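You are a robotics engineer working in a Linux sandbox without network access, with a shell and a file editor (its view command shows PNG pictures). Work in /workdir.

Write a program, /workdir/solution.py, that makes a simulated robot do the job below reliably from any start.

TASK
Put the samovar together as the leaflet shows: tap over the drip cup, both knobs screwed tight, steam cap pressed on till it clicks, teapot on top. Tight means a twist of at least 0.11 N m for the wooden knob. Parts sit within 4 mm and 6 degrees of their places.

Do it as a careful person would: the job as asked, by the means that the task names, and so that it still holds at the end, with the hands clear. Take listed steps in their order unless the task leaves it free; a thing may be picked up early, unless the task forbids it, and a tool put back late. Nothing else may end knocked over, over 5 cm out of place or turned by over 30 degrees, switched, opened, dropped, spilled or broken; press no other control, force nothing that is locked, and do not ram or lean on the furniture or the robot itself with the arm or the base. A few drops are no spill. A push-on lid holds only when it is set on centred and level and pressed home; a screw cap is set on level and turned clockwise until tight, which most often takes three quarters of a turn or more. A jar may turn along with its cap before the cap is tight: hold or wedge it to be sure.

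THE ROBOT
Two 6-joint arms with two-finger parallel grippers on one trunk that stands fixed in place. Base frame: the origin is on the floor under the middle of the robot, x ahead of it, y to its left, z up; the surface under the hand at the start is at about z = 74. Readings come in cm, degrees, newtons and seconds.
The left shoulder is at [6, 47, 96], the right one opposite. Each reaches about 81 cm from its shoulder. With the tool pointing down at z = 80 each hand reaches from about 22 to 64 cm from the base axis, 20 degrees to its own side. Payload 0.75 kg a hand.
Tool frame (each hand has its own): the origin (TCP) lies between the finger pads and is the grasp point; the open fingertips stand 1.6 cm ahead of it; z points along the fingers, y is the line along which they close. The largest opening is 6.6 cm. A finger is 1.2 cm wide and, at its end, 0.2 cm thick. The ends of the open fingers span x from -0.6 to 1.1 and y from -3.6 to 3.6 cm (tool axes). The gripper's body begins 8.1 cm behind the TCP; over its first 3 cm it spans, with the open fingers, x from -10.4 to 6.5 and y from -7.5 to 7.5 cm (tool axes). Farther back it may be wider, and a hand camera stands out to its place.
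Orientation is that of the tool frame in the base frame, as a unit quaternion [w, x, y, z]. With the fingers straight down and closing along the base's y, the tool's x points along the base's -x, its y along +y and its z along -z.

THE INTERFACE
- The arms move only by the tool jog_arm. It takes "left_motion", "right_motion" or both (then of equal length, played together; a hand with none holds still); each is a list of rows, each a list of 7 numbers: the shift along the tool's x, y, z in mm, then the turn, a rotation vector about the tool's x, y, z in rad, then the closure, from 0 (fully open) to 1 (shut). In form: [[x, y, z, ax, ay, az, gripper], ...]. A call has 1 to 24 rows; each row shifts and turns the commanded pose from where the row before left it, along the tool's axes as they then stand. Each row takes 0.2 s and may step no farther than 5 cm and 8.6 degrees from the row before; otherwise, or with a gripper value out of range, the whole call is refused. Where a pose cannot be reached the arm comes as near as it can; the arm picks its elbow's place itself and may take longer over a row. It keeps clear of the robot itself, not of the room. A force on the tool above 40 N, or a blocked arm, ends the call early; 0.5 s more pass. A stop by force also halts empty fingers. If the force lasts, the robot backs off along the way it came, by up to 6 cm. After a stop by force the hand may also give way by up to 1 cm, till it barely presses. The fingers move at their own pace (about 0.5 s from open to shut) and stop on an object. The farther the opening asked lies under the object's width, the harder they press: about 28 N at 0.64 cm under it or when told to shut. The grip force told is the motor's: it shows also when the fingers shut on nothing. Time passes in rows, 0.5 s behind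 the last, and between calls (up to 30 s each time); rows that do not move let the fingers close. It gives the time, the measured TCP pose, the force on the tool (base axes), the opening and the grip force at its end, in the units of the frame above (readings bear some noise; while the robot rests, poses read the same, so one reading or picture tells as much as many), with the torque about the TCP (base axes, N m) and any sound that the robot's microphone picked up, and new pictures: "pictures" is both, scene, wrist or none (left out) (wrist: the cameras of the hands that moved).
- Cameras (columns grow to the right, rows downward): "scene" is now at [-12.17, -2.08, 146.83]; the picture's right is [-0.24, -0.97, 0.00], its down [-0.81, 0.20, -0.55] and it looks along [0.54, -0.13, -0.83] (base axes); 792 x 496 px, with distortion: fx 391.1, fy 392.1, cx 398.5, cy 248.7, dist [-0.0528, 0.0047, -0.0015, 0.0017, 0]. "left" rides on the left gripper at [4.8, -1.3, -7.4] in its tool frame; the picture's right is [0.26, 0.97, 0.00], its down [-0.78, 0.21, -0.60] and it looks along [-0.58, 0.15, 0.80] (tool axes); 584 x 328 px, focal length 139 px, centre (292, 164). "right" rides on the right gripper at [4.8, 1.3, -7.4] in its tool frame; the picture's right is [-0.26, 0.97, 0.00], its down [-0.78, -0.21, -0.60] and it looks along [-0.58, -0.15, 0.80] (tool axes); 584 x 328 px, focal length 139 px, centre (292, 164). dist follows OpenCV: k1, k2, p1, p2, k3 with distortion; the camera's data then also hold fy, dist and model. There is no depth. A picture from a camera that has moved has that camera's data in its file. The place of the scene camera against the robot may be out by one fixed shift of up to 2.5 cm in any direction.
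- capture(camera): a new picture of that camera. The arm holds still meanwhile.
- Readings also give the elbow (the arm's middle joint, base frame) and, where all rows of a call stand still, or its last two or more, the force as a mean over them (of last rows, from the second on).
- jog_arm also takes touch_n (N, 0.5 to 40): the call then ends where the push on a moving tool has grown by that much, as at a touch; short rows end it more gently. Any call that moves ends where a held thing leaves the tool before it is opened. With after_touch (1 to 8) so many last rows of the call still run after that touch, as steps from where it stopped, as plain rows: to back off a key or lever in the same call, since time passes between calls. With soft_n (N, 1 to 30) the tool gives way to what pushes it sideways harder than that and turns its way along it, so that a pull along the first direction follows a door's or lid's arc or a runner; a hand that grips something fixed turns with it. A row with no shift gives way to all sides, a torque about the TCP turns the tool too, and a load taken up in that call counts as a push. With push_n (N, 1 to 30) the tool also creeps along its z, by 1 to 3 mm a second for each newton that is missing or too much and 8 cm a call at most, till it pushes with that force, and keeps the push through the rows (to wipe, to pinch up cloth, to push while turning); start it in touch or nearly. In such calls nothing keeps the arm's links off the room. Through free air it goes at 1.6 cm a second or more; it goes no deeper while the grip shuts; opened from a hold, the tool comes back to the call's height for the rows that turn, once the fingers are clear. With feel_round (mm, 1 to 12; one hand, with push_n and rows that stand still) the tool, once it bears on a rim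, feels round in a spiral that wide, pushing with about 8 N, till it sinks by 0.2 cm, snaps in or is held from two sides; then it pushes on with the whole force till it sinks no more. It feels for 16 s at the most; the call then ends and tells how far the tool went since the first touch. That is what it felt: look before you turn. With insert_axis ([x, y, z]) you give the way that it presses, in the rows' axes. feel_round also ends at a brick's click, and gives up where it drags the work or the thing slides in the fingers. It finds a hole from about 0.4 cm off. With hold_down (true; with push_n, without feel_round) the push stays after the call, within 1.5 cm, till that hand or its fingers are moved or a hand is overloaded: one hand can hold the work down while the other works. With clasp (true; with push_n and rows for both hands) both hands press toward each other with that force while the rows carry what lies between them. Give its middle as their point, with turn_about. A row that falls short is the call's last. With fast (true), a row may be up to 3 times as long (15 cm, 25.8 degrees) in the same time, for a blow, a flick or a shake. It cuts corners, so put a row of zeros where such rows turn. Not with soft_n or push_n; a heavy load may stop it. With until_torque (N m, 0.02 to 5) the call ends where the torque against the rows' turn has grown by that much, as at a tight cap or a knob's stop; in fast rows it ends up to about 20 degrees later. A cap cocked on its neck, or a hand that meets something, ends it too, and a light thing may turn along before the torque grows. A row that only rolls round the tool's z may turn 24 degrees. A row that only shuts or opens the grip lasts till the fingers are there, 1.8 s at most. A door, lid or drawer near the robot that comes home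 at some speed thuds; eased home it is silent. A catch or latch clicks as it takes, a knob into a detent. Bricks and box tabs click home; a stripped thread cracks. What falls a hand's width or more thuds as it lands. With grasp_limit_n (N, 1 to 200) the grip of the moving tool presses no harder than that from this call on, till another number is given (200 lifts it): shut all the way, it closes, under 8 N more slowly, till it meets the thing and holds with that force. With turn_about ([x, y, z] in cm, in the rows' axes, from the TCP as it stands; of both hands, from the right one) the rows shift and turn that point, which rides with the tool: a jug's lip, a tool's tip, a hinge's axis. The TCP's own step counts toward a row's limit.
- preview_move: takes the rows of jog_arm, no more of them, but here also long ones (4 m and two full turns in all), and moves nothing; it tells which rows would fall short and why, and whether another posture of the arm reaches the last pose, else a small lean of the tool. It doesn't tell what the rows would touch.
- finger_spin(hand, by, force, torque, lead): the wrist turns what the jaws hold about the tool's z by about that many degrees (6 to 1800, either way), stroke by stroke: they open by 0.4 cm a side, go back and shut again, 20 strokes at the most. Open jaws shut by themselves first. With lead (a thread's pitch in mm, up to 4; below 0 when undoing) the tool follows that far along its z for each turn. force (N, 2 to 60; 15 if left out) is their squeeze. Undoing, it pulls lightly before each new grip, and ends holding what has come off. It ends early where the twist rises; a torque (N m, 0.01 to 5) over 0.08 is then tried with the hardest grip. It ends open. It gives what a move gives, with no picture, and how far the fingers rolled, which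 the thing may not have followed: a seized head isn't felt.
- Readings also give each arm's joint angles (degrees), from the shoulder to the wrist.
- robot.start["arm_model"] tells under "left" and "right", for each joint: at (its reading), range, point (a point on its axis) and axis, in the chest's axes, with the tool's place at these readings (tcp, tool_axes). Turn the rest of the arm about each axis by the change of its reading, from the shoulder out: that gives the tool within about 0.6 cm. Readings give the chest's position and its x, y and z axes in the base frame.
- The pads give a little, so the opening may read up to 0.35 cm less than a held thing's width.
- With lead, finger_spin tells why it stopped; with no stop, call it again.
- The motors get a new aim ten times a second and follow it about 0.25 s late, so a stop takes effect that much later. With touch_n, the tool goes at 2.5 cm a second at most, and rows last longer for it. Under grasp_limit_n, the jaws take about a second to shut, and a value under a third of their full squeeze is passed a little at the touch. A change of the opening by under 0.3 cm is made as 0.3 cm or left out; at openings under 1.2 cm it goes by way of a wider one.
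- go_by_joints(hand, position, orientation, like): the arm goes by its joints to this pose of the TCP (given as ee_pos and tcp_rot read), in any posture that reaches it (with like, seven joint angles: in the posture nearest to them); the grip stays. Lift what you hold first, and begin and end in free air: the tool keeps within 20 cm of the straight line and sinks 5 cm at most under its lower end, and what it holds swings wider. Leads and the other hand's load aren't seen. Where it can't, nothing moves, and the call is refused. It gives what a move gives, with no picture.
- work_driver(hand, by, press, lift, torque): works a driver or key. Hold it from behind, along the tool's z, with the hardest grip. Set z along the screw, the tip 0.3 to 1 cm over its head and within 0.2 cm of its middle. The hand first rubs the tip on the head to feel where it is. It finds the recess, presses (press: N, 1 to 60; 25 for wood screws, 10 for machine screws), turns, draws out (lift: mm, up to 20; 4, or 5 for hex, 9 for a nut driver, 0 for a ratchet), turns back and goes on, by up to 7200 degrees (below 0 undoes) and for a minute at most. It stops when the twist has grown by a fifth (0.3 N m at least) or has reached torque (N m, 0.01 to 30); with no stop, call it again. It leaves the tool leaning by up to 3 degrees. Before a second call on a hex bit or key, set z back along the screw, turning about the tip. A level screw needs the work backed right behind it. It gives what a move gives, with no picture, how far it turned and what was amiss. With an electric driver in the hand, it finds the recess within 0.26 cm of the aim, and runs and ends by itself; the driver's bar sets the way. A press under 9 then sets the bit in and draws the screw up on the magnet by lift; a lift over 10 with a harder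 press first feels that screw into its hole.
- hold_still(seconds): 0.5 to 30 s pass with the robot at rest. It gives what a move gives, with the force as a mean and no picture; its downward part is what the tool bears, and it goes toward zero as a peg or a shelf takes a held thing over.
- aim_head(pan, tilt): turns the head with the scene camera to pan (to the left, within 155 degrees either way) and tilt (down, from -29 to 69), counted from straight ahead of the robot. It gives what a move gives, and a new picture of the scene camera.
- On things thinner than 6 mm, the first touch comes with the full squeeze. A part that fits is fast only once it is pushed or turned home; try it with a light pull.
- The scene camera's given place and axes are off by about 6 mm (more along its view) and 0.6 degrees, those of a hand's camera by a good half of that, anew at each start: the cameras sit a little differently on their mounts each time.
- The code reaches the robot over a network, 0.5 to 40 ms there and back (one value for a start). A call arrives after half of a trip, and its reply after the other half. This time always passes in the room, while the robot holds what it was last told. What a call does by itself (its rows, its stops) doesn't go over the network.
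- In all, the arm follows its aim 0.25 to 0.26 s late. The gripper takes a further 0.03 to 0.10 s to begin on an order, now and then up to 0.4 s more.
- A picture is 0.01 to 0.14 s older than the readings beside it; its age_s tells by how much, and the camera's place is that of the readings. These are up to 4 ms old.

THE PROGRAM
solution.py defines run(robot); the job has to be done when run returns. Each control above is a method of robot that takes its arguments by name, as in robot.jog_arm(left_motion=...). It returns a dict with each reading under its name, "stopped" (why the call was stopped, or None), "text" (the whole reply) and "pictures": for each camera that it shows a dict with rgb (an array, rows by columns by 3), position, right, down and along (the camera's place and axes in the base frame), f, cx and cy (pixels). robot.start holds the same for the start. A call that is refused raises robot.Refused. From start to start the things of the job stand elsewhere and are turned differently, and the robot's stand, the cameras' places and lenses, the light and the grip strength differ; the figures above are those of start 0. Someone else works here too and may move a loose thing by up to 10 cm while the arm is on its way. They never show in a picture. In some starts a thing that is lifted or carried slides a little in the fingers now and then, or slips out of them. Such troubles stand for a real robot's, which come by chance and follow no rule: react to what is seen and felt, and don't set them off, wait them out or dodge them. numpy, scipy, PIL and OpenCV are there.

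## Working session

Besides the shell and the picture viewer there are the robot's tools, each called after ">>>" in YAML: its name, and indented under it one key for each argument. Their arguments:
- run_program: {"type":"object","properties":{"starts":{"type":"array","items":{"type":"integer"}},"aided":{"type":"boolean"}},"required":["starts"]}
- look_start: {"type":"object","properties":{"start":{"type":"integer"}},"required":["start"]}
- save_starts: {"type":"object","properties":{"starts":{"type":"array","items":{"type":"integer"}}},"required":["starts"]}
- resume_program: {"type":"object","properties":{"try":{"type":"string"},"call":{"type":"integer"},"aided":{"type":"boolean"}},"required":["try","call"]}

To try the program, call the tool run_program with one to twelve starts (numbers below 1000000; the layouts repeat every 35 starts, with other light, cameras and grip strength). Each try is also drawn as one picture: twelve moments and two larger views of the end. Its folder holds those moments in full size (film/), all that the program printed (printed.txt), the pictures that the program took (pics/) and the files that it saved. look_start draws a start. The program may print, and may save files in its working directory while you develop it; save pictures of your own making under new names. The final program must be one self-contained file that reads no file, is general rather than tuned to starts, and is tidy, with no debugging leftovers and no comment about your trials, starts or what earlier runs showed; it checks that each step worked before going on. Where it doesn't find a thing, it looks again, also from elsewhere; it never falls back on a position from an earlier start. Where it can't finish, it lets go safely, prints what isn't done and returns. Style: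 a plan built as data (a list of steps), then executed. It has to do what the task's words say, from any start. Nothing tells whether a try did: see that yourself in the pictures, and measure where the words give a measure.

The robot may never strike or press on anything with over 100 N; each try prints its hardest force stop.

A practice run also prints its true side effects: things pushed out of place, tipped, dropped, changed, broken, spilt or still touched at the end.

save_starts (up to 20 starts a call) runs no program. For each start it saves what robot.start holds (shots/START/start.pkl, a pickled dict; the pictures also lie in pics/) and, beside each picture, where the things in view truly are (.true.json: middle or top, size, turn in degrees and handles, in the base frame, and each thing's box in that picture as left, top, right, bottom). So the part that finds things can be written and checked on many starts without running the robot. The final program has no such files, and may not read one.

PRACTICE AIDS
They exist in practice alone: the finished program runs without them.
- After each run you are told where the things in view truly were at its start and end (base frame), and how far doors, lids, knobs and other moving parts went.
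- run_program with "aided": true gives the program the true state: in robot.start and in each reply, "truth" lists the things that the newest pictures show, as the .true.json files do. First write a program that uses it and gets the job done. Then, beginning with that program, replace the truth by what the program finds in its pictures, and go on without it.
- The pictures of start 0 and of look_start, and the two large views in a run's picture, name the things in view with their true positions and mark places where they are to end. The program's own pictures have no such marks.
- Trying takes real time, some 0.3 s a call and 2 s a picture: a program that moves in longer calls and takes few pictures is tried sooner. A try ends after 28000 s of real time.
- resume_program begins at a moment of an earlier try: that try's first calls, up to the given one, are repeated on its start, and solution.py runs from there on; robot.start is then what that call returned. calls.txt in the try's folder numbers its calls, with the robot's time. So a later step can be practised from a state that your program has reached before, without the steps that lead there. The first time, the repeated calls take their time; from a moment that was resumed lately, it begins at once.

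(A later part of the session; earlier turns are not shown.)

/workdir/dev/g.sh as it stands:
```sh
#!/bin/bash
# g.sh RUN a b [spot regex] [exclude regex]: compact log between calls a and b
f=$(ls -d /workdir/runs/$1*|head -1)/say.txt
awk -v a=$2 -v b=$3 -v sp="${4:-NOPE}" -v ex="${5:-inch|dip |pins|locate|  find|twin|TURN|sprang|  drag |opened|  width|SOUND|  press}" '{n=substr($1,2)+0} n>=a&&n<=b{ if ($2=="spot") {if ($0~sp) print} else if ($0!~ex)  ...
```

>>> run_program:
  starts: [410,411,412,413,414,415,416,417,418,419,420,435]
  aided: true

```text
start 410: the program ran to its end; ended at 1397 s after 912 calls; force stops 0; side effects: none; picture: runs/073_start410/film.png
truly, at the start (base frame, cm): samovar foot middle [43.1, 6.0, 77.1], turned -90.0 degrees; ash pan middle [30.4, 19.9, 75.0], turned -15.0 degrees; iron grate middle [35.4, -11.8, 75.4], turned 104.0 degrees; samovar urn middle [61.3, 29.4, 82.9], turned -74.0 degrees; ring lid middle [51.9, -14.0, 75.7], turned -92.0 degrees; samovar crown middle [55.1, -31.1, 76.2], turned -119.0 degrees; small teapot middle [38.4, -33.9, 77.9], turned 112.0 degrees; small teapot lid middle [25.5, -28.0, 75.6], turned 117.0 degrees; tap key middle [25.5, 29.9, 77.1], turned -127.0 degrees; wooden knob middle [27.6, -5.9, 75.2], turned 109.0 degrees; wooden knob middle [39.1, 35.2, 75.2], turned 57.0 degrees; steam cap middle [56.0, -2.9, 75.0], turned 19.0 degrees; key block middle [30.0, 41.0, 75.1], turned -90.0 degrees
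truly, at the end (base frame, cm): samovar foot middle [30.9, 1.3, 77.1], turned -91.0 degrees; samovar urn middle [33.0, 1.2, 88.3], turned -89.0 degrees; ring lid middle [36.6, 1.2, 93.5], turned -89.0 degrees; samovar crown middle [36.7, 1.3, 97.4], turned -86.0 degrees; small teapot middle [36.8, 1.4, 102.3], turned -90.0 degrees; small teapot lid middle [36.8, 1.4, 107.2], turned -78.0 degrees; tap key middle [24.5, 1.1, 86.7], turned -91.0 degrees; wooden knob middle [36.7, -5.0, 94.6], turned 121.0 degrees; wooden knob middle [36.5, 7.4, 94.6], turned -112.0 degrees; steam cap middle [30.8, 1.1, 93.9], turned -10.0 degrees; key block middle [30.0, 41.0, 75.1], turned -90.0 degrees
The samovar is put together.

start 411: the program ran to its end; ended at 1231 s after 809 calls; force stops 0; side effects: none; picture: runs/073_start411/film.png
truly, at the start (base frame, cm): samovar foot middle [42.0, 8.9, 77.1], turned -95.0 degrees; ash pan middle [26.5, -5.4, 75.0], turned 6.0 degrees; iron grate middle [34.6, -13.7, 75.4], turned 2.0 degrees; samovar urn middle [52.8, 33.6, 82.9], turned -93.0 degrees; ring lid middle [53.6, -8.9, 75.7], turned -96.0 degrees; samovar crown middle [50.4, -27.5, 76.2], turned 165.0 degrees; small teapot middle [35.8, -37.9, 77.9], turned -77.0 degrees; small teapot lid middle [35.8, -24.8, 75.6], turned 4.0 degrees; tap key middle [29.4, 50.5, 77.1], turned -158.0 degrees; wooden knob middle [44.2, 52.1, 75.2], turned 149.0 degrees; wooden knob middle [24.5, 6.1, 75.2], turned 37.0 degrees; steam cap middle [25.9, 14.4, 75.0], turned 35.0 degrees; key block middle [30.0, 41.0, 75.1], turned -90.0 degrees
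truly, at the end (base frame, cm): samovar foot middle [30.9, 1.8, 77.1], turned -95.0 degrees; samovar urn middle [33.0, 1.6, 88.3], turned -96.0 degrees; ring lid middle [36.7, 1.2, 93.5], turned -96.0 degrees; samovar crown middle [36.8, 1.2, 97.4], turned -97.0 degrees; small teapot middle [36.9, 1.3, 102.3], turned -96.0 degrees; small teapot lid middle [37.0, 1.4, 107.2], turned -78.0 degrees; tap key middle [24.6, 2.6, 86.7], turned 84.0 degrees; wooden knob middle [37.4, 7.4, 94.6], turned -121.0 degrees; wooden knob middle [36.1, -5.0, 94.6], turned 58.0 degrees; steam cap middle [31.0, 1.8, 93.9], turned 114.0 degrees; key block middle [30.0, 41.0, 75.1], turned -90.0 degrees
The samovar is put together.

start 412: the program ran to its end; ended at 1411 s after 901 calls; force stops 0; side effects: none; picture: runs/073_start412/film.png
truly, at the start (base frame, cm): samovar foot middle [49.0, 10.6, 77.1], turned -89.0 degrees; ash pan middle [29.9, 12.4, 75.0], turned 132.0 degrees; iron grate middle [36.6, -10.0, 75.4], turned 8.0 degrees; samovar urn middle [52.8, 38.4, 82.9], turned 0.0 degrees; ring lid middle [51.7, -7.6, 75.7], turned 12.0 degrees; samovar crown middle [59.5, -33.5, 76.2], turned 42.0 degrees; small teapot middle [40.4, -34.1, 77.9], turned -33.0 degrees; small teapot lid middle [30.6, -20.5, 75.6], turned 87.0 degrees; tap key middle [32.0, 56.4, 77.1], turned -10.0 degrees; wooden knob middle [29.2, 49.6, 75.2], turned -92.0 degrees; wooden knob middle [35.9, 22.0, 75.2], turned 138.0 degrees; steam cap middle [42.8, -22.4, 75.0], turned 116.0 degrees; key block middle [35.0, 46.0, 75.1], turned -90.0 degrees
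truly, at the end (base frame, cm): samovar foot middle [30.2, 0.4, 77.1], turned -74.0 degrees; samovar urn middle [32.4, 1.1, 88.3], turned -74.0 degrees; ring lid middle [35.9, 2.2, 93.5], turned -74.0 degrees; samovar crown middle [36.0, 2.0, 97.4], turned 121.0 degrees; small teapot middle [36.0, 1.9, 102.3], turned -74.0 degrees; small teapot lid middle [36.0, 1.8, 107.2], turned -2.0 degrees; tap key middle [24.2, -1.2, 86.7], turned -75.0 degrees; wooden knob middle [34.2, 8.2, 94.6], turned 90.0 degrees; wooden knob middle [37.6, -3.7, 94.6], turned 128.0 degrees; steam cap middle [30.3, 0.6, 93.9], turned -18.0 degrees; key block middle [35.0, 46.0, 75.1], turned -90.0 degrees
foot: the left arm was stopped: stopped in row 17 (left hand): the held thing left the tool; the commanded pose is now the measured one
foot: the second knob has moved
The samovar is put together.

start 413: the program ran to its end; ended at 719 s after 463 calls; force stops 0; side effects: none; picture: runs/073_start413/film.png
truly, at the start (base frame, cm): samovar foot middle [53.5, 5.8, 77.1], turned -121.0 degrees; ash pan middle [38.6, -20.2, 75.0], turned -144.0 degrees; iron grate middle [29.7, -14.5, 75.4], turned -95.0 degrees; samovar urn middle [52.5, 36.6, 82.9], turned 77.0 degrees; ring lid middle [53.8, -16.2, 75.7], turned -179.0 degrees; samovar crown middle [51.4, -31.9, 76.2], turned 167.0 degrees; small teapot middle [38.9, -35.7, 77.9], turned 81.0 degrees; small teapot lid middle [26.1, -29.2, 75.6], turned 62.0 degrees; tap key middle [34.4, 38.6, 77.1], turned -8.0 degrees; wooden knob middle [36.6, -2.9, 75.2], turned 17.0 degrees; wooden knob middle [32.5, 14.2, 75.2], turned 62.0 degrees; steam cap middle [27.5, -41.0, 75.0], turned 180.0 degrees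; key block middle [30.0, 36.0, 75.1], turned -90.0 degrees
truly, at the end (base frame, cm): samovar foot middle [30.9, 5.0, 77.1], turned -121.0 degrees; samovar urn middle [33.4, 4.5, 88.3], turned -136.0 degrees; ring lid middle [53.8, -16.2, 75.7], turned -179.0 degrees; samovar crown middle [51.4, -31.9, 76.2], turned 167.0 degrees; small teapot middle [38.9, -35.7, 77.9], turned 81.0 degrees; small teapot lid middle [26.1, -29.2, 75.6], turned 62.0 degrees; tap key middle [30.9, -12.1, 74.8], turned -38.0 degrees; wooden knob middle [50.5, -45.8, 75.8], turned -69.0 degrees; wooden knob middle [49.9, 49.3, 75.8], turned 89.0 degrees; steam cap middle [27.5, -41.0, 75.0], turned 180.0 degrees; key block middle [30.0, 36.0, 75.1], turned -90.0 degrees
tap key: the tap key is not where it was left
tap key: no way leads the tap key to its seat
tap key: no way leads the tap key to its seat
tap key: no way leads the tap key to its seat
tap key: no way leads the tap key to its seat
tap key: no way leads the tap key to its seat
tap key: no way leads the tap key to its seat
tap key: no way leads the tap key to its seat
tap key: no way leads the tap key to its seat
tap key: no way leads the tap key to its seat
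Not done: tap key, ring lid, first knob, second knob, steam cap, crown, teapot, teapot lid

start 414: the program ran to its end; ended at 1494 s after 960 calls; force stops 0; side effects: none; picture: runs/073_start414/film.png
truly, at the start (base frame, cm): samovar foot middle [52.5, 2.1, 77.1], turned 91.0 degrees; ash pan middle [23.0, 6.0, 75.0], turned -118.0 degrees; iron grate middle [31.9, -4.0, 75.4], turned 104.0 degrees; samovar urn middle [60.0, 27.5, 82.9], turned 156.0 degrees; ring lid middle [37.1, -21.2, 75.7], turned -93.0 degrees; samovar crown middle [53.3, -34.9, 76.2], turned -109.0 degrees; small teapot middle [38.3, -47.7, 77.9], turned 75.0 degrees; small teapot lid middle [21.5, -18.5, 75.6], turned -102.0 degrees; tap key middle [30.9, 34.2, 77.1], turned 82.0 degrees; wooden knob middle [29.8, 23.3, 75.2], turned -165.0 degrees; wooden knob middle [31.5, 8.0, 75.2], turned -140.0 degrees; steam cap middle [28.7, -32.6, 75.0], turned -15.0 degrees; key block middle [25.0, 36.0, 75.1], turned -90.0 degrees; leaflet middle [71.2, -26.9, 87.3], turned -88.0 degrees
truly, at the end (base frame, cm): samovar foot middle [38.4, 3.1, 77.1], turned 121.0 degrees; samovar urn middle [36.6, 2.0, 88.3], turned 121.0 degrees; ring lid middle [33.4, 0.0, 93.5], turned 121.0 degrees; samovar crown middle [33.4, 0.1, 97.4], turned -5.0 degrees; small teapot middle [33.6, 0.2, 102.3], turned 121.0 degrees; small teapot lid middle [33.8, 0.2, 107.2], turned 155.0 degrees; tap key middle [43.9, 6.3, 86.7], turned -59.0 degrees; wooden knob middle [30.2, 5.4, 94.6], turned 74.0 degrees; wooden knob middle [36.6, -5.3, 94.6], turned 54.0 degrees; steam cap middle [38.4, 3.0, 93.9], turned 167.0 degrees; key block middle [25.0, 36.0, 75.1], turned -90.0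 degrees
second knob: the second knob does not show where it was
The samovar is put together.

start 415: the program ran to its end; ended at 1334 s after 849 calls; force stops 0; side effects: none; picture: runs/073_start415/film.png
truly, at the start (base frame, cm): samovar foot middle [48.7, 2.2, 77.1], turned -99.0 degrees; ash pan middle [35.6, -32.0, 75.0], turned 86.0 degrees; iron grate middle [37.9, -20.3, 75.4], turned -110.0 degrees; samovar urn middle [57.1, 30.0, 82.9], turned 154.0 degrees; ring lid middle [53.8, -22.1, 75.7], turned -96.0 degrees; samovar crown middle [54.7, -42.2, 76.2], turned 65.0 degrees; small teapot middle [30.8, -47.1, 77.9], turned -88.0 degrees; small teapot lid middle [28.9, -9.5, 75.6], turned 58.0 degrees; tap key middle [35.9, 20.2, 77.1], turned -89.0 degrees; wooden knob middle [29.2, 22.1, 75.2], turned -95.0 degrees; wooden knob middle [30.8, 1.3, 75.2], turned 108.0 degrees; steam cap middle [38.6, -13.1, 75.0], turned 33.0 degrees; key block middle [30.0, 36.0, 75.1], turned -90.0 degrees
truly, at the end (base frame, cm): samovar foot middle [29.5, 10.8, 77.1], turned -144.0 degrees; samovar urn middle [30.7, 9.2, 88.3], turned -143.0 degrees; ring lid middle [32.8, 6.1, 93.5], turned -142.0 degrees; samovar crown middle [32.9, 6.2, 97.4], turned 47.0 degrees; small teapot middle [33.0, 6.4, 102.3], turned -144.0 degrees; small teapot lid middle [33.0, 6.4, 107.2], turned 5.0 degrees; tap key middle [25.6, 16.0, 86.7], turned -144.0 degrees; wooden knob middle [37.7, 9.9, 94.6], turned -164.0 degrees; wooden knob middle [28.0, 2.2, 94.6], turned 29.0 degrees; steam cap middle [29.2, 10.6, 93.9], turned -82.0 degrees; key block middle [30.0, 36.0, 75.1], turned -90.0 degrees
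foot: the foot has moved
urn: the urn has moved
The samovar is put together.

start 416: the program ran to its end; ended at 1551 s after 1024 calls; force stops 0; side effects: none; picture: runs/073_start416/film.png
truly, at the start (base frame, cm): samovar foot middle [71.2, 16.1, 77.1], turned 85.0 degrees; ash pan middle [50.0, 13.5, 75.0], turned 149.0 degrees; iron grate middle [32.2, -5.9, 75.4], turned 81.0 degrees; samovar urn middle [49.9, 41.6, 82.9], turned -176.0 degrees; ring lid middle [51.0, -4.7, 75.7], turned -90.0 degrees; samovar crown middle [55.9, -20.9, 76.2], turned -71.0 degrees; small teapot middle [31.8, -17.2, 77.9], turned -172.0 degrees; small teapot lid middle [31.6, 2.8, 75.6], turned 82.0 degrees; tap key middle [43.5, 57.9, 77.1], turned 8.0 degrees; wooden knob middle [25.8, 22.4, 75.2], turned -176.0 degrees; wooden knob middle [31.3, 12.8, 75.2], turned 161.0 degrees; steam cap middle [45.1, 22.9, 75.0], turned 94.0 degrees; key block middle [30.0, 51.0, 75.1], turned -90.0 degrees; leaflet middle [74.8, -15.0, 87.3], turned -90.0 degrees
truly, at the end (base frame, cm): samovar foot middle [34.3, 5.4, 77.1], turned 83.0 degrees; samovar urn middle [32.3, 5.7, 88.3], turned 83.0 degrees; ring lid middle [28.7, 6.2, 93.5], turned 83.0 degrees; samovar crown middle [28.7, 6.2, 97.4], turned 0.0 degrees; small teapot middle [28.7, 6.2, 102.3], turned 83.0 degrees; small teapot lid middle [28.6, 6.3, 107.2], turned -76.0 degrees; tap key middle [40.8, 4.6, 86.7], turned 82.0 degrees; wooden knob middle [29.5, 12.4, 94.6], turned -108.0 degrees; wooden knob middle [27.9, 0.1, 94.6], turned -158.0 degrees; key block middle [30.0, 51.0, 75.1], turned -90.0 degrees
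foot: not in sight: urn
foot: the left arm was stopped: stopped in row 1 (left hand): the held thing left the tool; the commanded pose is now the measured one
second knob: the left arm was stopped: stopped in row 1 (left hand): the held thing left the tool; the commanded pose is now the measured one
The samovar is put together.

start 417: the program ran to its end; ended at 1623 s after 1071 calls; force stops 1, the hardest at 40 N; side effects: none; picture: runs/073_start417/film.png
truly, at the start (base frame, cm): samovar foot middle [44.8, -3.7, 77.1], turned 12.0 degrees; ash pan middle [28.5, -18.2, 75.0], turned -145.0 degrees; iron grate middle [36.4, -29.5, 75.4], turned -125.0 degrees; samovar urn middle [54.9, 29.0, 82.9], turned -162.0 degrees; ring lid middle [57.1, -32.0, 75.7], turned -21.0 degrees; samovar crown middle [60.4, -51.8, 76.2], turned -70.0 degrees; small teapot middle [43.7, -54.4, 77.9], turned -106.0 degrees; small teapot lid middle [32.2, -45.1, 75.6], turned -101.0 degrees; tap key middle [31.8, 9.7, 77.1], turned -109.0 degrees; wooden knob middle [56.6, -2.6, 75.2], turned 65.0 degrees; wooden knob middle [66.6, -15.4, 75.2], turned -85.0 degrees; steam cap middle [59.2, -14.0, 75.0], turned -40.0 degrees; key block middle [35.0, 26.0, 75.1], turned -90.0 degrees
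truly, at the end (base frame, cm): samovar foot middle [35.2, -12.2, 77.1], turned -2.0 degrees; iron grate middle [35.3, -6.3, 79.8], turned 9.0 degrees; samovar urn middle [35.1, -9.9, 88.3], turned -3.0 degrees; ring lid middle [35.3, -6.3, 93.5], turned -1.0 degrees; samovar crown middle [35.4, -6.2, 97.4], turned -7.0 degrees; small teapot middle [35.5, -6.2, 102.3], turned -2.0 degrees; small teapot lid middle [35.4, -6.2, 107.2], turned 106.0 degrees; tap key middle [34.7, -18.4, 86.7], turned -2.0 degrees; wooden knob middle [29.1, -6.2, 94.6], turned -159.0 degrees; wooden knob middle [41.5, -6.4, 94.6], turned -37.0 degrees; steam cap middle [35.2, -12.1, 93.9], turned -26.0 degrees; key block middle [35.0, 26.0, 75.1], turned -90.0 degrees
teapot: the right arm was stopped: stopped in row 1 (right hand): the force on the tool passed its limit at 40 N (the readings are from after the stop); the commanded pose is now the measured one
The samovar is put together.

start 418: the program ran to its end; ended at 1733 s after 1100 calls; force stops 0; side effects: none; picture: runs/073_start418/film.png
truly, at the start (base frame, cm): samovar foot middle [55.7, 5.0, 77.1], turned 99.0 degrees; ash pan middle [36.7, 8.4, 75.0], turned -58.0 degrees; iron grate middle [43.3, -19.4, 75.4], turned 173.0 degrees; samovar urn middle [67.0, 41.7, 82.9], turned -143.0 degrees; ring lid middle [62.5, -14.7, 75.7], turned -94.0 degrees; samovar crown middle [58.6, -31.0, 76.2], turned -179.0 degrees; small teapot middle [43.5, -37.2, 77.9], turned 177.0 degrees; small teapot lid middle [62.0, -43.5, 75.6], turned -156.0 degrees; tap key middle [45.7, 44.2, 77.1], turned 147.0 degrees; wooden knob middle [36.9, 25.9, 75.2], turned -79.0 degrees; wooden knob middle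 [54.6, 18.4, 75.2], turned -151.0 degrees; steam cap middle [46.3, 19.7, 75.0], turned -44.0 degrees; key block middle [40.0, 41.0, 75.1], turned -90.0 degrees
truly, at the end (base frame, cm): samovar foot middle [45.4, 12.7, 77.1], turned 99.0 degrees; samovar urn middle [43.2, 12.5, 88.3], turned 100.0 degrees; ring lid middle [39.5, 11.8, 93.5], turned 101.0 degrees; samovar crown middle [39.5, 11.8, 97.4], turned -80.0 degrees; small teapot middle [39.5, 11.9, 102.3], turned 100.0 degrees; small teapot lid middle [39.5, 11.8, 107.2], turned -41.0 degrees; tap key middle [51.5, 13.9, 86.7], turned 100.0 degrees; wooden knob middle [40.7, 5.7, 94.6], turned 0.0 degrees; wooden knob middle [38.3, 17.9, 94.6], turned -81.0 degrees; key block middle [40.0, 41.0, 75.1], turned -90.0 degrees
foot: the left arm was stopped: stopped in row 15 (left hand): the held thing left the tool; the commanded pose is now the measured one
tap key: the left arm was stopped: stopped in row 8 (left hand): the held thing left the tool; the commanded pose is now the measured one
The samovar is put together.

start 419: the program ran to its end; ended at 1225 s after 828 calls; force stops 0; side effects: none; picture: runs/073_start419/film.png
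truly, at the start (base frame, cm): samovar foot middle [41.2, 10.5, 77.1], turned -95.0 degrees; ash pan middle [27.1, -8.8, 75.0], turned -89.0 degrees; iron grate middle [34.5, -18.8, 75.4], turned -115.0 degrees; samovar urn middle [61.4, 41.1, 82.9], turned -97.0 degrees; ring lid middle [54.8, -9.7, 75.7], turned -109.0 degrees; samovar crown middle [54.9, -27.5, 76.2], turned 120.0 degrees; small teapot middle [39.7, -40.6, 77.9], turned -70.0 degrees; small teapot lid middle [24.3, -23.3, 75.6], turned -92.0 degrees; tap key middle [30.2, 48.7, 77.1], turned -125.0 degrees; wooden knob middle [25.2, 0.0, 75.2], turned -92.0 degrees; wooden knob middle [63.8, 8.2, 75.2], turned -57.0 degrees; steam cap middle [34.6, 20.3, 75.0], turned 1.0 degrees; key block middle [30.0, 41.0, 75.1], turned -90.0 degrees
truly, at the end (base frame, cm): samovar foot middle [30.9, 2.7, 77.1], turned -96.0 degrees; samovar urn middle [33.0, 2.4, 88.3], turned -93.0 degrees; ring lid middle [36.6, 2.1, 93.5], turned -95.0 degrees; samovar crown middle [36.8, 2.2, 97.4], turned -142.0 degrees; small teapot middle [37.0, 2.3, 102.3], turned -93.0 degrees; small teapot lid middle [37.0, 2.3, 107.2], turned 174.0 degrees; tap key middle [24.6, 2.9, 86.7], turned 85.0 degrees; wooden knob middle [36.1, -4.0, 94.6], turned 11.0 degrees; wooden knob middle [37.1, 8.3, 94.6], turned -127.0 degrees; steam cap middle [30.8, 2.6, 93.9], turned 88.0 degrees; key block middle [30.0, 41.0, 75.1], turned -90.0 degrees
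The samovar is put together.

start 420: the program ran to its end; ended at 1705 s after 1118 calls; force stops 0; side effects: none; picture: runs/073_start420/film.png
truly, at the start (base frame, cm): samovar foot middle [43.6, -3.5, 77.1], turned -94.0 degrees; ash pan middle [33.3, -17.0, 75.0], turned 45.0 degrees; iron grate middle [34.0, -26.5, 75.4], turned -90.0 degrees; samovar urn middle [64.2, 21.4, 82.9], turned 72.0 degrees; ring lid middle [49.3, -22.4, 75.7], turned -106.0 degrees; samovar crown middle [54.1, -45.6, 76.2], turned -54.0 degrees; small teapot middle [36.0, -52.8, 77.9], turned -168.0 degrees; small teapot lid middle [24.9, -34.7, 75.6], turned 122.0 degrees; tap key middle [39.6, 27.8, 77.1], turned 54.0 degrees; wooden knob middle [33.3, 9.0, 75.2], turned 133.0 degrees; wooden knob middle [26.3, -10.9, 75.2], turned 72.0 degrees; steam cap middle [62.4, -2.8, 75.0], turned 96.0 degrees; key block middle [30.0, 31.0, 75.1], turned -90.0 degrees; leaflet middle [75.5, -29.0, 87.3], turned -91.0 degrees
truly, at the end (base frame, cm): samovar foot middle [30.5, -0.5, 77.1], turned -79.0 degrees; samovar urn middle [32.7, -0.2, 88.3], turned -79.0 degrees; ring lid middle [36.4, 0.4, 93.5], turned -78.0 degrees; samovar crown middle [36.4, 0.6, 97.4], turned 65.0 degrees; small teapot middle [36.5, 0.4, 102.3], turned -79.0 degrees; small teapot lid middle [36.4, 0.4, 107.2], turned -7.0 degrees; tap key middle [24.4, -1.8, 86.7], turned 101.0 degrees; wooden knob middle [35.1, 6.4, 94.6], turned 117.0 degrees; wooden knob middle [37.8, -5.7, 94.6], turned 155.0 degrees; steam cap middle [30.8, -0.9, 93.9], turned 36.0 degrees; key block middle [30.0, 31.0, 75.1], turned -90.0 degrees
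tap key: the left arm was stopped: stopped in row 5 (left hand): the held thing left the tool; the commanded pose is now the measured one
tap key: the left arm was stopped: stopped in row 8 (left hand): the held thing left the tool; the commanded pose is now the measured one
tap key: the tap key has moved
The samovar is put together.

start 435: the program ran to its end; ended at 1407 s after 913 calls; force stops 0; side effects: none; picture: runs/073_start435/film.png
truly, at the start (base frame, cm): samovar foot middle [57.4, -6.5, 77.1], turned 96.0 degrees; ash pan middle [33.2, -36.0, 75.0], turned -160.0 degrees; iron grate middle [34.9, -25.1, 75.4], turned 172.0 degrees; samovar urn middle [45.3, 15.5, 82.9], turned -90.0 degrees; ring lid middle [50.0, -29.0, 75.7], turned -90.0 degrees; samovar crown middle [52.8, -56.3, 76.2], turned 34.0 degrees; small teapot middle [37.0, -45.5, 77.9], turned 0.0 degrees; small teapot lid middle [39.4, -57.7, 75.6], turned 171.0 degrees; tap key middle [36.0, 35.9, 77.1], turned 127.0 degrees; wooden knob middle [34.6, -14.1, 75.2], turned 162.0 degrees; wooden knob middle [29.3, 8.7, 75.2], turned 24.0 degrees; steam cap middle [39.3, -7.9, 75.0], turned -31.0 degrees; key block middle [30.0, 26.0, 75.1], turned -90.0 degrees; leaflet middle [75.8, -43.5, 87.3], turned -74.0 degrees
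truly, at the end (base frame, cm): samovar foot middle [36.8, 4.2, 77.1], turned 80.0 degrees; samovar urn middle [34.7, 4.5, 88.3], turned 79.0 degrees; ring lid middle [31.1, 5.2, 93.5], turned 80.0 degrees; samovar crown middle [31.1, 5.2, 97.4], turned -169.0 degrees; small teapot middle [30.9, 5.3, 102.3], turned 80.0 degrees; small teapot lid middle [30.8, 5.1, 107.2], turned -3.0 degrees; tap key middle [43.0, 2.8, 86.7], turned -100.0 degrees; wooden knob middle [30.0, -0.9, 94.6], turned 103.0 degrees; wooden knob middle [32.2, 11.3, 94.6], turned 58.0 degrees; steam cap middle [36.8, 4.2, 93.9], turned 102.0 degrees; key block middle [30.0, 26.0, 75.1], turned -90.0 degrees
The samovar is put together.
```

```bash
cd /workdir/dev && cp final_v2.py ../solution.py; grep -n -E "STEP|TROUBLE" ../runs/073_start413/say.txt | cut -c1-100 | head -9; n=$(grep "STEP tap key" ../runs/073_start413/say.txt | head -1 | sed 's/\[\([0-9]*\)\].*/\1/'); ./g.sh 073_start413 $n 462 "NOPE" "pins|  find|twin|turn |  drag " | head -80
```

```text
1:[0] STEP foot t 0.0
335:[188] STEP ash pan t 353.4
395:[226] STEP grate t 417.2
457:[272] STEP urn t 481.9
514:[304] STEP tap key t 536.0
721:[452] TROUBLE the tap key is not where it was left
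722:[454] STEP tap key t 706.3
739:[455] TROUBLE no way leads the tap key to its seat
751:[458] STEP tap key t 710.8
[304] placed urn [-0.01 -0. 0.06 0.08 -0.12 -0.38] T c [32.7, 3.9, 88.3] tilt 0 yaw -122.0 be [-0.16 -0.21 0.02]
[304] yaw doubt urn 0.7209633587548189
[304] misfit urn [0.01 -0.01 0.06 0.06 0.14 -0.38] T c [32.7, 3.9, 88.3] tilt 0 yaw -122.0 be [-0.16 -0.21 0.02]
[304] aside 0.01327827971910146
[304] STEP tap key t 536.0
[304] LEG tap key left cost 2.0 True [34. 38. 74.] -> [25. 8. 84.] yaw -122 lean 0 tilt 0
[311] inch [0.15 -0.12 0.12 -0.4 0.03 0.52] want [0.1 0. -0.23 -0.51 0. 0.] got [0.02 0.01 -0.5 -0.65 -0.02 -0.14]
[312] inch [-0.17 0.13 -0.05 0.15 0.39 -0.12] want [0.13 0. 0. 0. 0.51 0.22] got [0.01 -0.03 -0.01 0.18 0.13 -0.11]
[313] inch [-0.15 0.07 -0.07 0.01 0.33 -0.11] want [0. 0. 0. 0. 0.42 0.09] got [0.07 -0.02 0.01 0.03 0.93 0.39]
[314] inch [0.16 -0.06 -0.08 -0.27 -0.53 0.24] want [0. 0. 0. 0. -0.48 -0.21] got [0.01 0.05 -0.05 0.02 -0.35 -0.06]
[316] inch [0.21 -0.08 -0.02 -0.17 0.02 -0.23] want [0. 0.25 -0.37 -0.11 0. 0.28] got [0.05 0.48 -0.22 -0.47 0.02 0.58]
[317] inch [0.21 -0.01 0.16 0.01 -0.31 -0.09] want [0. -0.31 0. 0.16 -0.21 0.] got [-0.04 -0.29 0. 0.29 -0.36 -0.18]
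[317] pick tap key left miss [-0.01 0.01 0.02 0. 0.01 0.] [-16.12 12.73 132.22 -0.81 34.5 -6.29] T c [34.4, 38.6, 77.1] tilt 0 yaw -8.0 be [0.05 -0.25 0.05]
[319] width 0.48
[322] in hand [0.09 -0. -0.03 0.04 0.48 -0.] T c [34.2, 38.7, 78.1] tilt 8 yaw -9.0 be [0.14 -0.23 2.05]
[322] safe way True
[328] inch [0.36 0.04 0.09 0.18 -0.42 0.08] want [0. 0. -0.2 0.82 0. -0.34] got [-0.1 -0. -0.4 1. -0.01 -0.2]
[329] inch [-0.05 0.12 -0.11 0.14 0.58 0.33] want [0. 0.14 0. 0. 0.24 -0.3] got [0.04 0.18 -0.12 -0.07 0.33 -0.14]
[329] settled [0.15 -0.31 3.58 -1.38 -1.13 -0.13] T c [25.3, 8.3, 88.1] tilt 11 yaw 58.0 be [0.35 -0.09 2.1]
[330] dip 0.2 0.17 F 2.55
[331] dip 0.4 0.30 F 2.71
[332] dip 0.6 0.74 F 1.81
[333] dip 0.8 0.81 F 2.11
[334] dip 1.0 1.10 F 1.53
[335] dip 1.2 1.24 F 1.56
[336] dip 1.4 1.39 F 0.81
[337] dip 1.6 1.44 F 2.5
[338] dip 1.8 1.64 F 6.04
[339] dip 2.0 1.64 F 6.5
[339] poke [0. 0.] False [-0.49 -0.11 1.93 0.84 0.29 -0.6] T c [24.8, 8.5, 86.5] tilt 11 yaw 57.0 be [0.22 -0.09 2.06]
[339] sunk 0.42
[343] inch [0.28 0.02 -0.1 0.15 -0.19 0.32] want [0.35 0.16 0. 0. -0.28 0.] got [0.03 0.24 0.09 0.1 -0.39 -0.13]
[344] inch [0.19 0.06 0.11 0.17 -0.08 0.21] want [0.27 -0.13 0. 0. 0. 0.] got [0.12 0.04 -0.02 -0.01 0.01 -0.12]
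[345] inch [0.12 0.03 0.14 0.15 -0.1 -0.02] want [0.15 -0.15 0. 0. 0. 0.16] got [0.15 -0.05 0.02 -0.01 0.21 0.02]
[346] inch [0.06 -0.1 0.11 0. -0.18 -0.15] want [0. -0.11 0. 0. -0.22 0.13] got [-0.02 -0.24 0. 0.2 -0.12 0.06]
[346] settled [0.18 -0.24 3.64 -1.81 -0.92 -0.] T c [25.4, 8.3, 88.1] tilt 11 yaw 57.0 be [0.17 0. 2.02]
[347] dip 0.2 0.16 F 2.16
[348] dip 0.4 0.55 F 2.49
[349] dip 0.6 0.78 F 1.44
[350] dip 0.8 0.94 F 0.96
[351] dip 1.0 0.96 F 1.84
[352] dip 1.2 1.25 F 1.54
[353] dip 1.4 1.40 F 3.22
[354] dip 1.6 1.57 F 1.2
[355] dip 1.8 1.65 F 1.07
[356] dip 2.0 1.92 F 1.21
[356] poke [0. 0.] True [0.39 -0.01 1.71 0.14 -0.24 0.46] T c [25.8, 8.1, 86.2] tilt 14 yaw 56.0 be [-0.02 0.43 1.99]
[356] sunk 0.64
[362] upset? 0.1999749216203767 T c [31.7, 5.1, 88.2] tilt 12 yaw -123.0 be [0.81 -1.25 0.11]
[367] inch [-0.37 -0.09 0.01 0.15 0.28 -0.69] want [-0.5 0. 0. 0. 0.2 0.17] got [-0.47 0.03 -0.05 0.06 0.19 0.41]
[367] settled [0.2 -0.29 3.55 -1.53 -1.06 -0.22] T c [25.7, 7.9, 88.1] tilt 23 yaw 52.0 be [0.18 0.68 2.04]
[368] dip 0.2 0.16 F 0.52
[369] dip 0.4 0.49 F -0.2
[370] dip 0.6 0.59 F 0.36
[371] dip 0.8 0.94 F 0.08
[372] dip 1.0 1.03 F 0.94
[373] dip 1.2 1.24 F 2.6
[374] dip 1.4 1.33 F 2.82
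[375] dip 1.6 1.72 F 2.78
[375] poke [0. 0.] False [-0.05 -0.01 1.82 0.47 -0. -0.35] T c [25.4, 8.3, 86.3] tilt 21 yaw 53.0 be [0.23 0.56 2.11]
[375] sunk 0.53
[379] inch [-0.04 0.13 -0.09 0.2 -0.1 -0.06] want [0. 0.1 0. 0. 0.27 0.] got [0.02 0.37 0.14 0.04 0.36 0.05]
[380] inch [0.07 -0.15 0.26 -0.58 -0.47 -0.02] want [0. -0.35 0. 0. -0.25 0.] got [0.03 -0.32 -0. 0.01 -0.19 0.01]
[380] settled [0.16 -0.24 3.54 -1.42 -0.59 0.04] T c [25.8, 8.4, 88.1] tilt 22 yaw 51.0 be [0.34 0.53 2.1]
[381] dip 0.2 0.32 F -0.51
[382] dip 0.4 0.46 F 0.36
[383] dip 0.6 0.74 F -0.26
[384] dip 0.8 0.78 F 0.32
[385] dip 1.0 0.83 F 0.66
[386] dip 1.2 1.15 F 1.77
[387] dip 1.4 1.17 F 3.18
[388] dip 1.6 1.47 F 2.88
[389] dip 1.8 1.59 F 3.74
[390] dip 2.0 1.81 F 3.39
[390] poke [0. 0.] False [-0.09 -0.03 1.72 0.62 0.43 -0.1] T c [25.5, 8.6, 86.3] tilt 21 yaw 53.0 be [0.39 0.54 2.08]
[390] sunk 0.63
[394] inch [-0.1 0.04 -0.06 0.07 -0.01 -0.14] want [-0.1 0. 0. 0. 0.18 0.] got [-0.11 -0.02 0.03 0.34 0.01 -0.27]
[395] inch [-0.15 -0. -0.06 -0.09 0.26 -0.18] want [-0.18 0. 0. 0. 0.15 0.] got [0. 0. 0. 0. 0. 0.]
[396] inch [-0.15 -0. -0.06 -0.09 0.26 -0.18] want [-0.18 0. 0. 0. 0.15 0.] got [-0.05 0.01 -0.02 -0.06 0.1 0.04]
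[397] inch [-0.08 0. -0.06 -0.14 0.17 -0.11] want [-0.09 0.11 0. 0. 0. 0.] got [-0.17 0.2 0.04 0.1 -0.12 0.02]
```

```bash
cd /workdir/dev && n=$(grep "TROUBLE" ../runs/073_start417/say.txt | head -1 | sed 's/\[\([0-9]*\)\].*/\1/'); ./g.sh 073_start417 $((n-22)) $((n+14)) "NOPE" "pins|  find|twin|turn |  drag " | head -50
```

```text
[829] dip 1.4 1.51 F -1.29
[829] poke [0. 0.] True [-0.02 0.09 1.02 -0.75 0.79 -0.07] T c [35.3, -6.3, 98.6] tilt 1 yaw -7.0 be [0.32 -0.13 -0.14]
[829] sunk 0.98
[832] dip 0.2 0.19 F -1.47
[833] dip 0.4 0.24 F -0.05
[834] dip 0.6 0.53 F 0.3
[834] down [-0.05 0.13 -0.07 -0.42 0.78 -0.13]
[836] opened [0.21 -0.08 0.22 -0.01 -0.65 -0.14]
[838] placed crown [-0.01 0.08 -0.13 -0.16 0.27 -0.12] T c [35.3, -6.3, 97.4] tilt 0 yaw -7.0 be [0.32 -0.15 -0.08]
[838] yaw doubt crown 1.8261650132897076
[838] misfit crown [-0.02 0.08 -0.13 -0.02 0.33 59.57] T c [35.3, -6.3, 97.4] tilt 0 yaw -7.0 be [0.32 -0.15 -0.08]
[838] aside 0.03558858802089462
[838] STEP teapot t 1271.2
[838] LEG teapot right cost 0.4 True [44. -54. 74.] -> [36. -6. 98.] yaw -3 lean 0 tilt 10
[848] inch [0.06 -0.12 -0.35 -0.14 0.22 -0.] want [0. 0.54 0. -0.46 -0.43 0.32] got [0. 0.47 0.02 -0.57 -0.27 0.36]
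[849] pick teapot right miss [0.04 0.03 0.08 0. 0. 0.] [-6.27 17.03 116.5 -13.65 41.19 62.43] T c [43.7, -54.4, 77.9] tilt 0 yaw -106.0 be [-0. -0.03 0.01]
[851] STOPPED jog_arm stopped in row 1 (right hand): the force on the tool passed its limit at 40 N (the readings are from after the stop); the commanded pose is now the measu
[851] TROUBLE the right arm was stopped: stopped in row 1 (right hand): the force on the tool passed its limit at 40 N (the readings are from after the stop); the commanded po
[854] STEP teapot t 1300.6
[854] LEG teapot right cost 0.4 True [44. -54. 74.] -> [36. -7. 98.] yaw -3 lean 0 tilt 10
```

```bash
cd /workdir/dev && cat src/90_hands.py | grep -v '#dev' | cut -c1-170 | sed -n 1,260p
```

```text
# ---------------------------------------------------------------- handling

ON_TABLE, HELD_BY = spread(50, .03, .2, 500), spread(.2, 50, 500, 500)
RELEASE_HEIGHTS = {'drop': .75, 'rest': .25, 'centre': .25, 'stand': -.15}  # cm over the seat
STROKE = 170.  # degrees that the wrist rolls either way
FREE_TURN, MOST_TURN = 1950, 2900  # degrees
RISING, TIGHT = .04, .155  # N m beyond the wrist's friction
LEAN_PER_TWIST = 1.8  # cm for a N m
SCREW_PUSH = .25  # cm by which the hand aims under the knob while it turns it
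HARDEST_PRESS = 32.  # N
LEAN_PER_PUSH = .025  # cm for a N
UNPRESSED = .3  # cm that a cap stands over its seat before it snaps on
FREE_TO_SPIN = {'tap key'}  # what may turn unseen in its seat while other parts are handled
SHUT = .12  # cm of opening under which the fingers are empty


class Worker(Planner):
    """Picks parts up, carries them and sets them down, looking before each touch."""

    def __init__(self, robot):
        super().__init__(robot)
        self.held, self.shaken = None, set()

    def forget(self, name):
        """Give up what is believed of a part, so that it is searched for anew; one that bears others stays under them."""
        if not self.belief.riders(name):
            if self.belief.parents[name] in PARTS:
                self.last_seats[name] = self.belief.offsets[name]
            self.belief.hang(name, None)
            self.known = [other for other in self.known if other != name]

    def rest_on_seat(self, name):
        """Take it as known that a part is down on its seat, however it is turned."""
        step = STEPS[name]
        seat = raised(self.seat(name), THREAD * (step.finish == 'screw'))
        seat = seat @ turn(Z, turn_from(seat, self.belief.pose(name)))
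        self.belief.pin(name, step.onto, seat, spread(50 if step.finish == 'centre' else .15, .05, 1, 500))

    def lose(self, name):
        """A part has left the fingers: it lies in its seat if it was just over that, else who knows where."""
        step = STEPS[name]
        offset = (self.belief.pose(name) - self.seat(name))[:3, 3] if step.onto in self.done else np.full(3, np.inf)
        self.belief.hang(name, step.onto if norm(offset[:2]) < 3 else None)
        if self.belief.parents[name]:
            self.belief.loosen(name, spread(.4 + norm(offset[:2]) / 2, 3, 5, 3))
            self.rest_on_seat(name)
        if norm(offset[:2]) > 1.5 or offset[2] > step.depth + 1:
            self.forget(name)

    def confirm(self, hand, name):
        """Look whether a part that has left the fingers lies where it is believed; in doubt, with the head too.

        One that was toppled may have turned on the way, so it is searched for anew.
        """
        if self.toppled[name]:
            self.forget(name)
            self.survey()
        elif self.look(hand, name) is False and not self.belief.riders(name):
            if not self.overlook(name):
                self.forget(name)
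                raise Trouble(f'the {name} is not where it was left')

    def check(self, hand, name):
        """Look, and insist that a part on the table is about where it was believed."""
        before = self.belief.pose(name)
        if not self.look(hand, name) and not self.belief.parents[name]:
            self.forget(name)
            raise Trouble(f'the {name} does not show where it was')
        self.need_all()
        moved = between(before, self.belief.pose(name))
        if norm(moved[:2]) > 2 or norm(moved[3:]) > .2:
            raise Trouble(f'the {name} has moved')

    def views_from_above(self, name):
        """Pictures of a small part on the table from up to three sides."""
        above = shift(middle_of(PARTS[name].shape, self.belief.pose(name))[:2], TABLE + 5)
        costs = holding_costs(name, above[None], self.things())[0]
        for rows in np.split(np.arange(len(costs)), 3):
            row = rows[costs[rows].min(1).argmin()]
            hand, grips, tool = holds(name)[costs[row].argmin()]
            if np.isfinite(costs[row].min()):
                self.arms[hand].set_fingers(grips.opening)
                self.go(hand, self.belief.readings_for(hand, above @ turn(Z, PARTS[name].turns[row]) @ tool))
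                yield self.picture(hand)

    def inspect(self, name):
        """Find out how a cap lies on the table; that takes several pictures, since in one its ways of lying are much alike."""
        part, middle, merits, shown = PARTS[name], shift(Z * CAP.height / 2), 0, []
        for picture in self.views_from_above(name):
            best = self.belief.pose(name)
            shown.append(self.find(picture, name, (best @ middle)[:2, 3], 8))
            if shown[-1]:
                poses = [shift(((self.belief.pose(name) - rest) @ middle)[:2, 3], 0) @ rest for rest in part.rests + part.falls]
                poses = [swung(CAP, pose, yaw) for pose in poses for yaw in (ONE_WAY if on_end(pose) else ANY_TURN)]
                merits += np.array([refine(picture, FALLEN_CAP, pose, pose, spread(.5, .6, 1, 4))[2] for pose in poses])
                best = poses[merits.argmax()]
            self.enter(name, best, spread(.5, .03, .2, .1 if on_end(best) else 8))
            self.spot(picture, name, FALLEN_CAP, needed=FAINT if shown[-1] else SHOWN)
        if shown and not any(shown):
            self.forget(name)
            raise Trouble(f'the {name} does not show where it was')
        if sum(shown) > 1 and lean(self.belief.pose(name)) < 10:
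            self.handled.discard(name)

    def grasp(self, name, leg):
        arm, grips, belief = self.arms[leg.hand], leg.grips, self.belief

        def tool(height=0.):
            return raised(belief.pose(name) @ leg.grip, height)

        self.need_all()
        self.failed.append(tool())
        arm.set_fingers(grips.opening)
        self.go(leg.hand, belief.readings_for(leg.hand, tool(grips.rise + 1)))
        self.check(leg.hand, name)
        if clearance(*arm_balls(leg.hand, solve(leg.hand, tool()), hand_balls(grips.opening)), self.things([name]), False) < -.5:
            raise Trouble(f'something is in the way to the {name}')
        arm.glide(tool(grips.rise - 2))
        self.check(leg.hand, name)
        arm.settle(tool(grips.rise - 2), PAD, across=.13, up=.3)
        arm.glide(tool(.1))
        arm.settle(tool(), PAD, across=.15, tries=6)
        self.handled.add(name)
        if norm(between(arm.tool, tool())[:3]) > .8:
            raise Trouble(f'the hand does not get at the {name}')
        arm.bear(0)
        width = arm.set_fingers(0)
        if not max(grips.width - .6, SHUT) < width < grips.width + 1:
            self.forget(name)
            raise Trouble(f'the fingers missed the {name}')
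        self.failed.pop()
        self.last_seats.pop(name, None)
        self.shaken = FREE_TO_SPIN - {name}
        belief.hang(name, leg.hand)
        belief.loosen(name, spread(.15, .1, 1.5, 1.5))

    def drag(self, name, leg):
        """Turn a part on its seat, or slide it on the table, bearing some of its weight."""
        arm, belief, under = self.arms[leg.hand], self.belief, self.belief.parents[name]
        place = inv(belief.pose(under)) @ leg.goal
        self.grasp(name, leg)
        leg = leg._replace(goal=belief.pose(under) @ place)
        arm.bear(min(leg.grips.load, 2 if under else HEAVY))
        for share in (0, .8, .5):
            behind = (arm.aim - arm.aims_for(arm.joints)) * [1, 0, 0, 1, 0, 1] * share
            step = between(belief.pose(name), leg.goal)
            count = int(max(norm(step[:2]), 15 * abs(step[5])) / .6) + 2
            poses = slid(belief.pose(name), leg.goal, np.arange(1, count + 1) / count) @ inv(belief.offsets[name])
            for piece in np.array_split(poses, count // 12 + 1):
                arm.send(arm.aims_for(np.array([belief.readings_for(leg.hand, pose) for pose in piece])) + behind)
        belief.loosen(name, spread(.1, .1, 1, 2) if under else spread(.4, .2, 1, 6))
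        if under == 'urn':
            belief.loosen(under, spread(.05, .02, .2, 6))
        self.let_go(name, leg, under)
        if under:
            self.rest_on_seat(name)
        self.look(leg.hand, name)

    def lift(self, name, leg):
        arm, belief = self.arms[leg.hand], self.belief
        lifted = raised(arm.tool, 3)
        belief.loads[leg.hand] = leg.grips.load
        arm.bear(leg.grips.load)
        for _ in range(3):
            if arm.tool[2, 3] < lifted[2, 3] - .7:
                arm.glide(lifted)
        self.held = name, leg
        midway = [leg.grip @ shift(PAD)] + [np.eye(4)] * (leg.grips is KEY_BY_FACES)
        for place in midway:
            point = (belief.pose(name) @ place)[:3, 3]
            belief.gauge(name, leg.hand, point, arm.tool[:3, 1], (arm.tool[:3, 3] - point) @ arm.tool[:3, 1], .04)
        if PARTS[name].turns != ANY_TURN:
            squared = belief.turn_doubt(name, leg.hand) < (20 if PARTS[name].shape is KEY else 4.5)
            belief.loosen(name, spin(belief.pose(name), 20 if squared else 8))
            if squared:
                belief.align(name, leg.hand, arm.tool @ inv(leg.grip), .8)
        self.watch(leg.hand, name, 0)

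    def fasten(self, name):
        """Take it as known that a part is fixed on its seat."""
        self.held = None
        self.belief.enter(name, shift(STEPS[name].seat), spread(.02, .04, .2, .1), STEPS[name].onto)

    def screw(self, name, leg, free_turn):
        """Turn a knob on its stud: by whole strokes for free_turn degrees, then little by little till it is tight.

        Each new grip is centred on the stud. The twist would turn the lid along, so the hand leans the other way as it grows.
        """
        arm, lid = self.arms[leg.hand], self.belief.pose(STEPS[name].onto)
        self.fasten(name)
        self.belief.loosen(STEPS[name].onto, spread(.1, .02, .2, 20))
        self.belief.loosen('urn', spread(.05, .02, .2, 4))
        arm.bear(0)
        toward = inv(jacobian(chain(leg.hand, arm.joints)))[:5, :3]
        against = unit(np.cross(Z, arm.tool[:3, 3] - lid[:3, 3]))
        stud = np.r_[arm.tool[:2, 3], min(arm.tool[2, 3], (self.seat(name) @ leg.grip)[2, 3] + THREAD - .2)]
        easy, turned, twists, twist = arm.aim[:5], 0, [], 0
        while twist < TIGHT:
            if turned > MOST_TURN:
                self.belief.hang(name, leg.hand)
                self.held = name, leg
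                raise Trouble(f'the {name} does not get tight')
            if arm.aim[5] > STROKE - (60 if twist > RISING else 5):
                arm.send(np.r_[easy, arm.aim[5] - 7 * twist][None])
                place = arm.tool[:3, 3] if twist > RISING else stud - Z * PITCH * turned / 360
                arm.set_fingers(leg.grips.width + 1)
                arm.roll(-STROKE)
                easy = easy + .7 * toward @ (place - arm.tool[:3, 3])
                arm.settle(shift(place - arm.tool[:3, 3]) @ arm.tool, across=.17, up=.3)
                if arm.set_fingers(0) < leg.grips.width - .6:
                    self.forget(name)
                    raise Trouble(f'the {name} has come off its stud')
            step = min(STROKE - arm.aim[5], 3 if twist > RISING else max(free_turn - turned, 6))
            pushing = easy + toward @ (against * LEAN_PER_TWIST * twist * (twist > RISING) - Z * SCREW_PUSH)
            if step > 6:
                arm.roll(arm.aim[5] + step, pushing, until_torque=2 * TIGHT)
            else:
                arm.roll(arm.aim[5] + step, pushing)
            turned += step
            easy = easy + toward @ against * ((stud - arm.tool[:3, 3]) @ against) * min(step / 60, .4)
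            twists.append(self.reply[leg.hand + '_wrist_torque'][2])
            twist = np.mean(twists[-3:]) - min(np.median(twists), .05)
        self.fastened.append(name)

    def straighten(self, name, leg):
        """Slanted fingers would slide off a cap, so bring the hand over it that can stand steepest there; returns that hand."""
        costs = holding_costs(name, self.seat(name)[None], self.things([name]))[0]
        costs[:, [tool[2, 2] > -.8 for _, _, tool in holds(name)]] = np.inf
        if leg.grip[2, 2] > -.8 and np.isfinite(costs.min()):
            leg = make_leg(name, costs.min(), costs.min(0).argmin(), costs, costs, self.seat(name), True)
            self.arms[leg.hand].set_fingers(leg.grips.opening)
            self.go(leg.hand, self.belief.readings_for(leg.hand, raised(leg.goal @ leg.grip, leg.grips.rise + 1.5)))
            self.look(leg.hand)
            self.arms[leg.hand].glide(raised(self.seat(name) @ leg.grip, leg.grips.rise))
        return leg.hand

    def press(self, name, hand):
        """Push a cap down with the tips of the shut fingers, harder and harder, till a snap is heard.

        The push would tip the urn, so the hand leans toward its middle as the push grows.
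        """
        arm, snaps = self.arms[hand], self.snaps
        self.look(hand)
        arm.set_fingers(0)
        tip = np.array([.18 - np.clip(3 * arm.tool[2, 0], -.5, .5), 0, 1.6])
        top = self.seat(name)[:3, 3] + Z * (PARTS[name].shape.height + UNPRESSED)
        start = arm.before_dip(shift(top - apply(arm.tool, tip[None])[0]) @ arm.tool, .62)
        arm.glide(start)
        arm.settle(start, tip, .1, .2)
        arm.dip(1.5, resistance=4)
        touching, place, leaning = arm.joints, arm.tool[:3, 3], 0
        inward = unit((self.belief.pose('urn')[:3, 3] - top) * [1, 1, 0])
        toward = inv(jacobian(chain(hand, touching)))[:, :3] @ inward
        for push in np.arange(8, 1.6 * HARDEST_PRESS, 2):
            if self.snaps == snaps and arm.upthrust < HARDEST_PRESS and apply(arm.tool, tip[None])[0, 2] > top[2] - .8:
                leaning += .5 * (place - arm.tool[:3, 3]) @ inward
                arm.bear(-push, touching + toward * (leaning + LEAN_PER_PUSH * (push - 8)))
        arm.bear(0, touching)
        arm.glide(raised(arm.tool, 3), free=False)
        arm.set_fingers(PARTS[name].grips[0].opening)
```

```bash
cd /workdir/dev && awk '{n=substr($1,2)+0} n>=318&&n<=329' ../runs/073_start413/say.txt | grep -E "tap key|width|hand" | sed 's/  */ /g' | cut -c1-170; sed -n 317,330p ../runs/073_start413/calls.txt; ls ../runs/073_start413/pics | wc -l; ls ../runs/073_start413/pics | sed -n 1,3p; cat mont.py
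```

```text
[319] width 0.48
[322] spot tap key BAD d13 sh0.21 n45/54 sur0.9 [ 0.21 -0.06 0.07] [ 0.2 1.4 -0. ] true-fit [-0.35 0.28 -2.11] yaw -179 tilt 8
[322] spot tap key BAD d14 sh0.56 n62/54 sur4.0 [-0.49 0.04 -1.3 ] [0.6 0.9 0.1] true-fit [ 0.36 0.19 -0.75] yaw -180 tilt 8
[322] in hand [ 0.09 -0. -0.03 0.04 0.48 -0. ] TRUE z [74.8, 81.4] c [34.2, 38.7, 78.1] tilt 8 yaw -9.0 belief-err [ 0.14 -0.23 2.05]
[324] spot tap key BAD d13 sh0.22 n58/54 sur2.4 [-0.2 -0.38 -0.14] [-2.3 2. 0.3] true-fit [ 0.26 0.39 -2.02] yaw -179 tilt 8
[324] spot tap key BAD d14 sh0.36 n48/54 sur2.8 [-0.15 -0.3 -0.65] [ 4.7 -2.7 0. ] true-fit [ 0.22 0.31 -1.51] yaw -179 tilt 8
[326] spot tap key BAD d13 sh0.20 n42/54 sur1.0 [0.16 0.19 0. ] [-0.6 0.9 0.3] true-fit [-0.11 -0.18 -2.05] yaw -179 tilt 8
[326] spot tap key BAD d14 sh0.37 n50/54 sur4.0 [-0.15 -0.23 -0.88] [ 4.8 -1.7 0.7] true-fit [ 0.2 0.24 -1.17] yaw -180 tilt 8
317 552.8 s jog_arm
318 553.9 s jog_arm
319 555.2 s jog_arm
320 556.3 s jog_arm
321 557.9 s jog_arm
322 557.9 s capture
323 563.3 s jog_arm
324 563.3 s capture
325 565.0 s jog_arm
326 565.0 s capture
327 566.6 s jog_arm
328 567.5 s jog_arm
329 568.4 s jog_arm
330 569.5 s jog_arm
164
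000_left.json
000_left.png
000_right.json
import pickle,sys,cv2,numpy as np
def montage(ims,cols,out='/workdir/v.png'):
    h=max(i.shape[0] for i in ims);w=max(i.shape[1] for i in ims)
    ims=[np.pad(i,((0,h-i.shape[0]),(0,w-i.shape[1]),(0,0))) for i in ims]
    while len(ims)%cols: ims.append(np.zeros_like(ims[0]))
    cv2.imwrite(out,np.vstack([np.hstack(ims[i:i+cols]) for i in range(0,len(ims),cols)])[:,:,::-1])
def recam(pic,c,half,n=400,gain=1.0):
    "virtual pinhole view aimed at c, +-half cm wide, z up"
    o=np.array(pic['position']);Rc=np.array([pic['right'],pic['down'],pic['along']])
    z=c-o;d=np.linalg.norm(z);z=z/d
    up=np.array([0,0,1.])-0.3*Rc[1]*-1
    x=np.cross(z,up);x/=np.linalg.norm(x);y=np.cross(z,x)
    u=np.linspace(-half,half,n);U,V=np.meshgrid(u,u)
    P=(z*d+U[...,None]*x+V[...,None]*y)@Rc.T
    mx=(pic['f']*P[...,0]/P[...,2]+pic['cx']).astype(np.float32);my=(pic['f']*P[...,1]/P[...,2]+pic['cy']).astype(np.float32)
    im=cv2.remap(pic['rgb'],mx,my,cv2.INTER_CUBIC)
    return np.clip(255*(im/255.)**(1/gain),0,255).astype(np.uint8)
```

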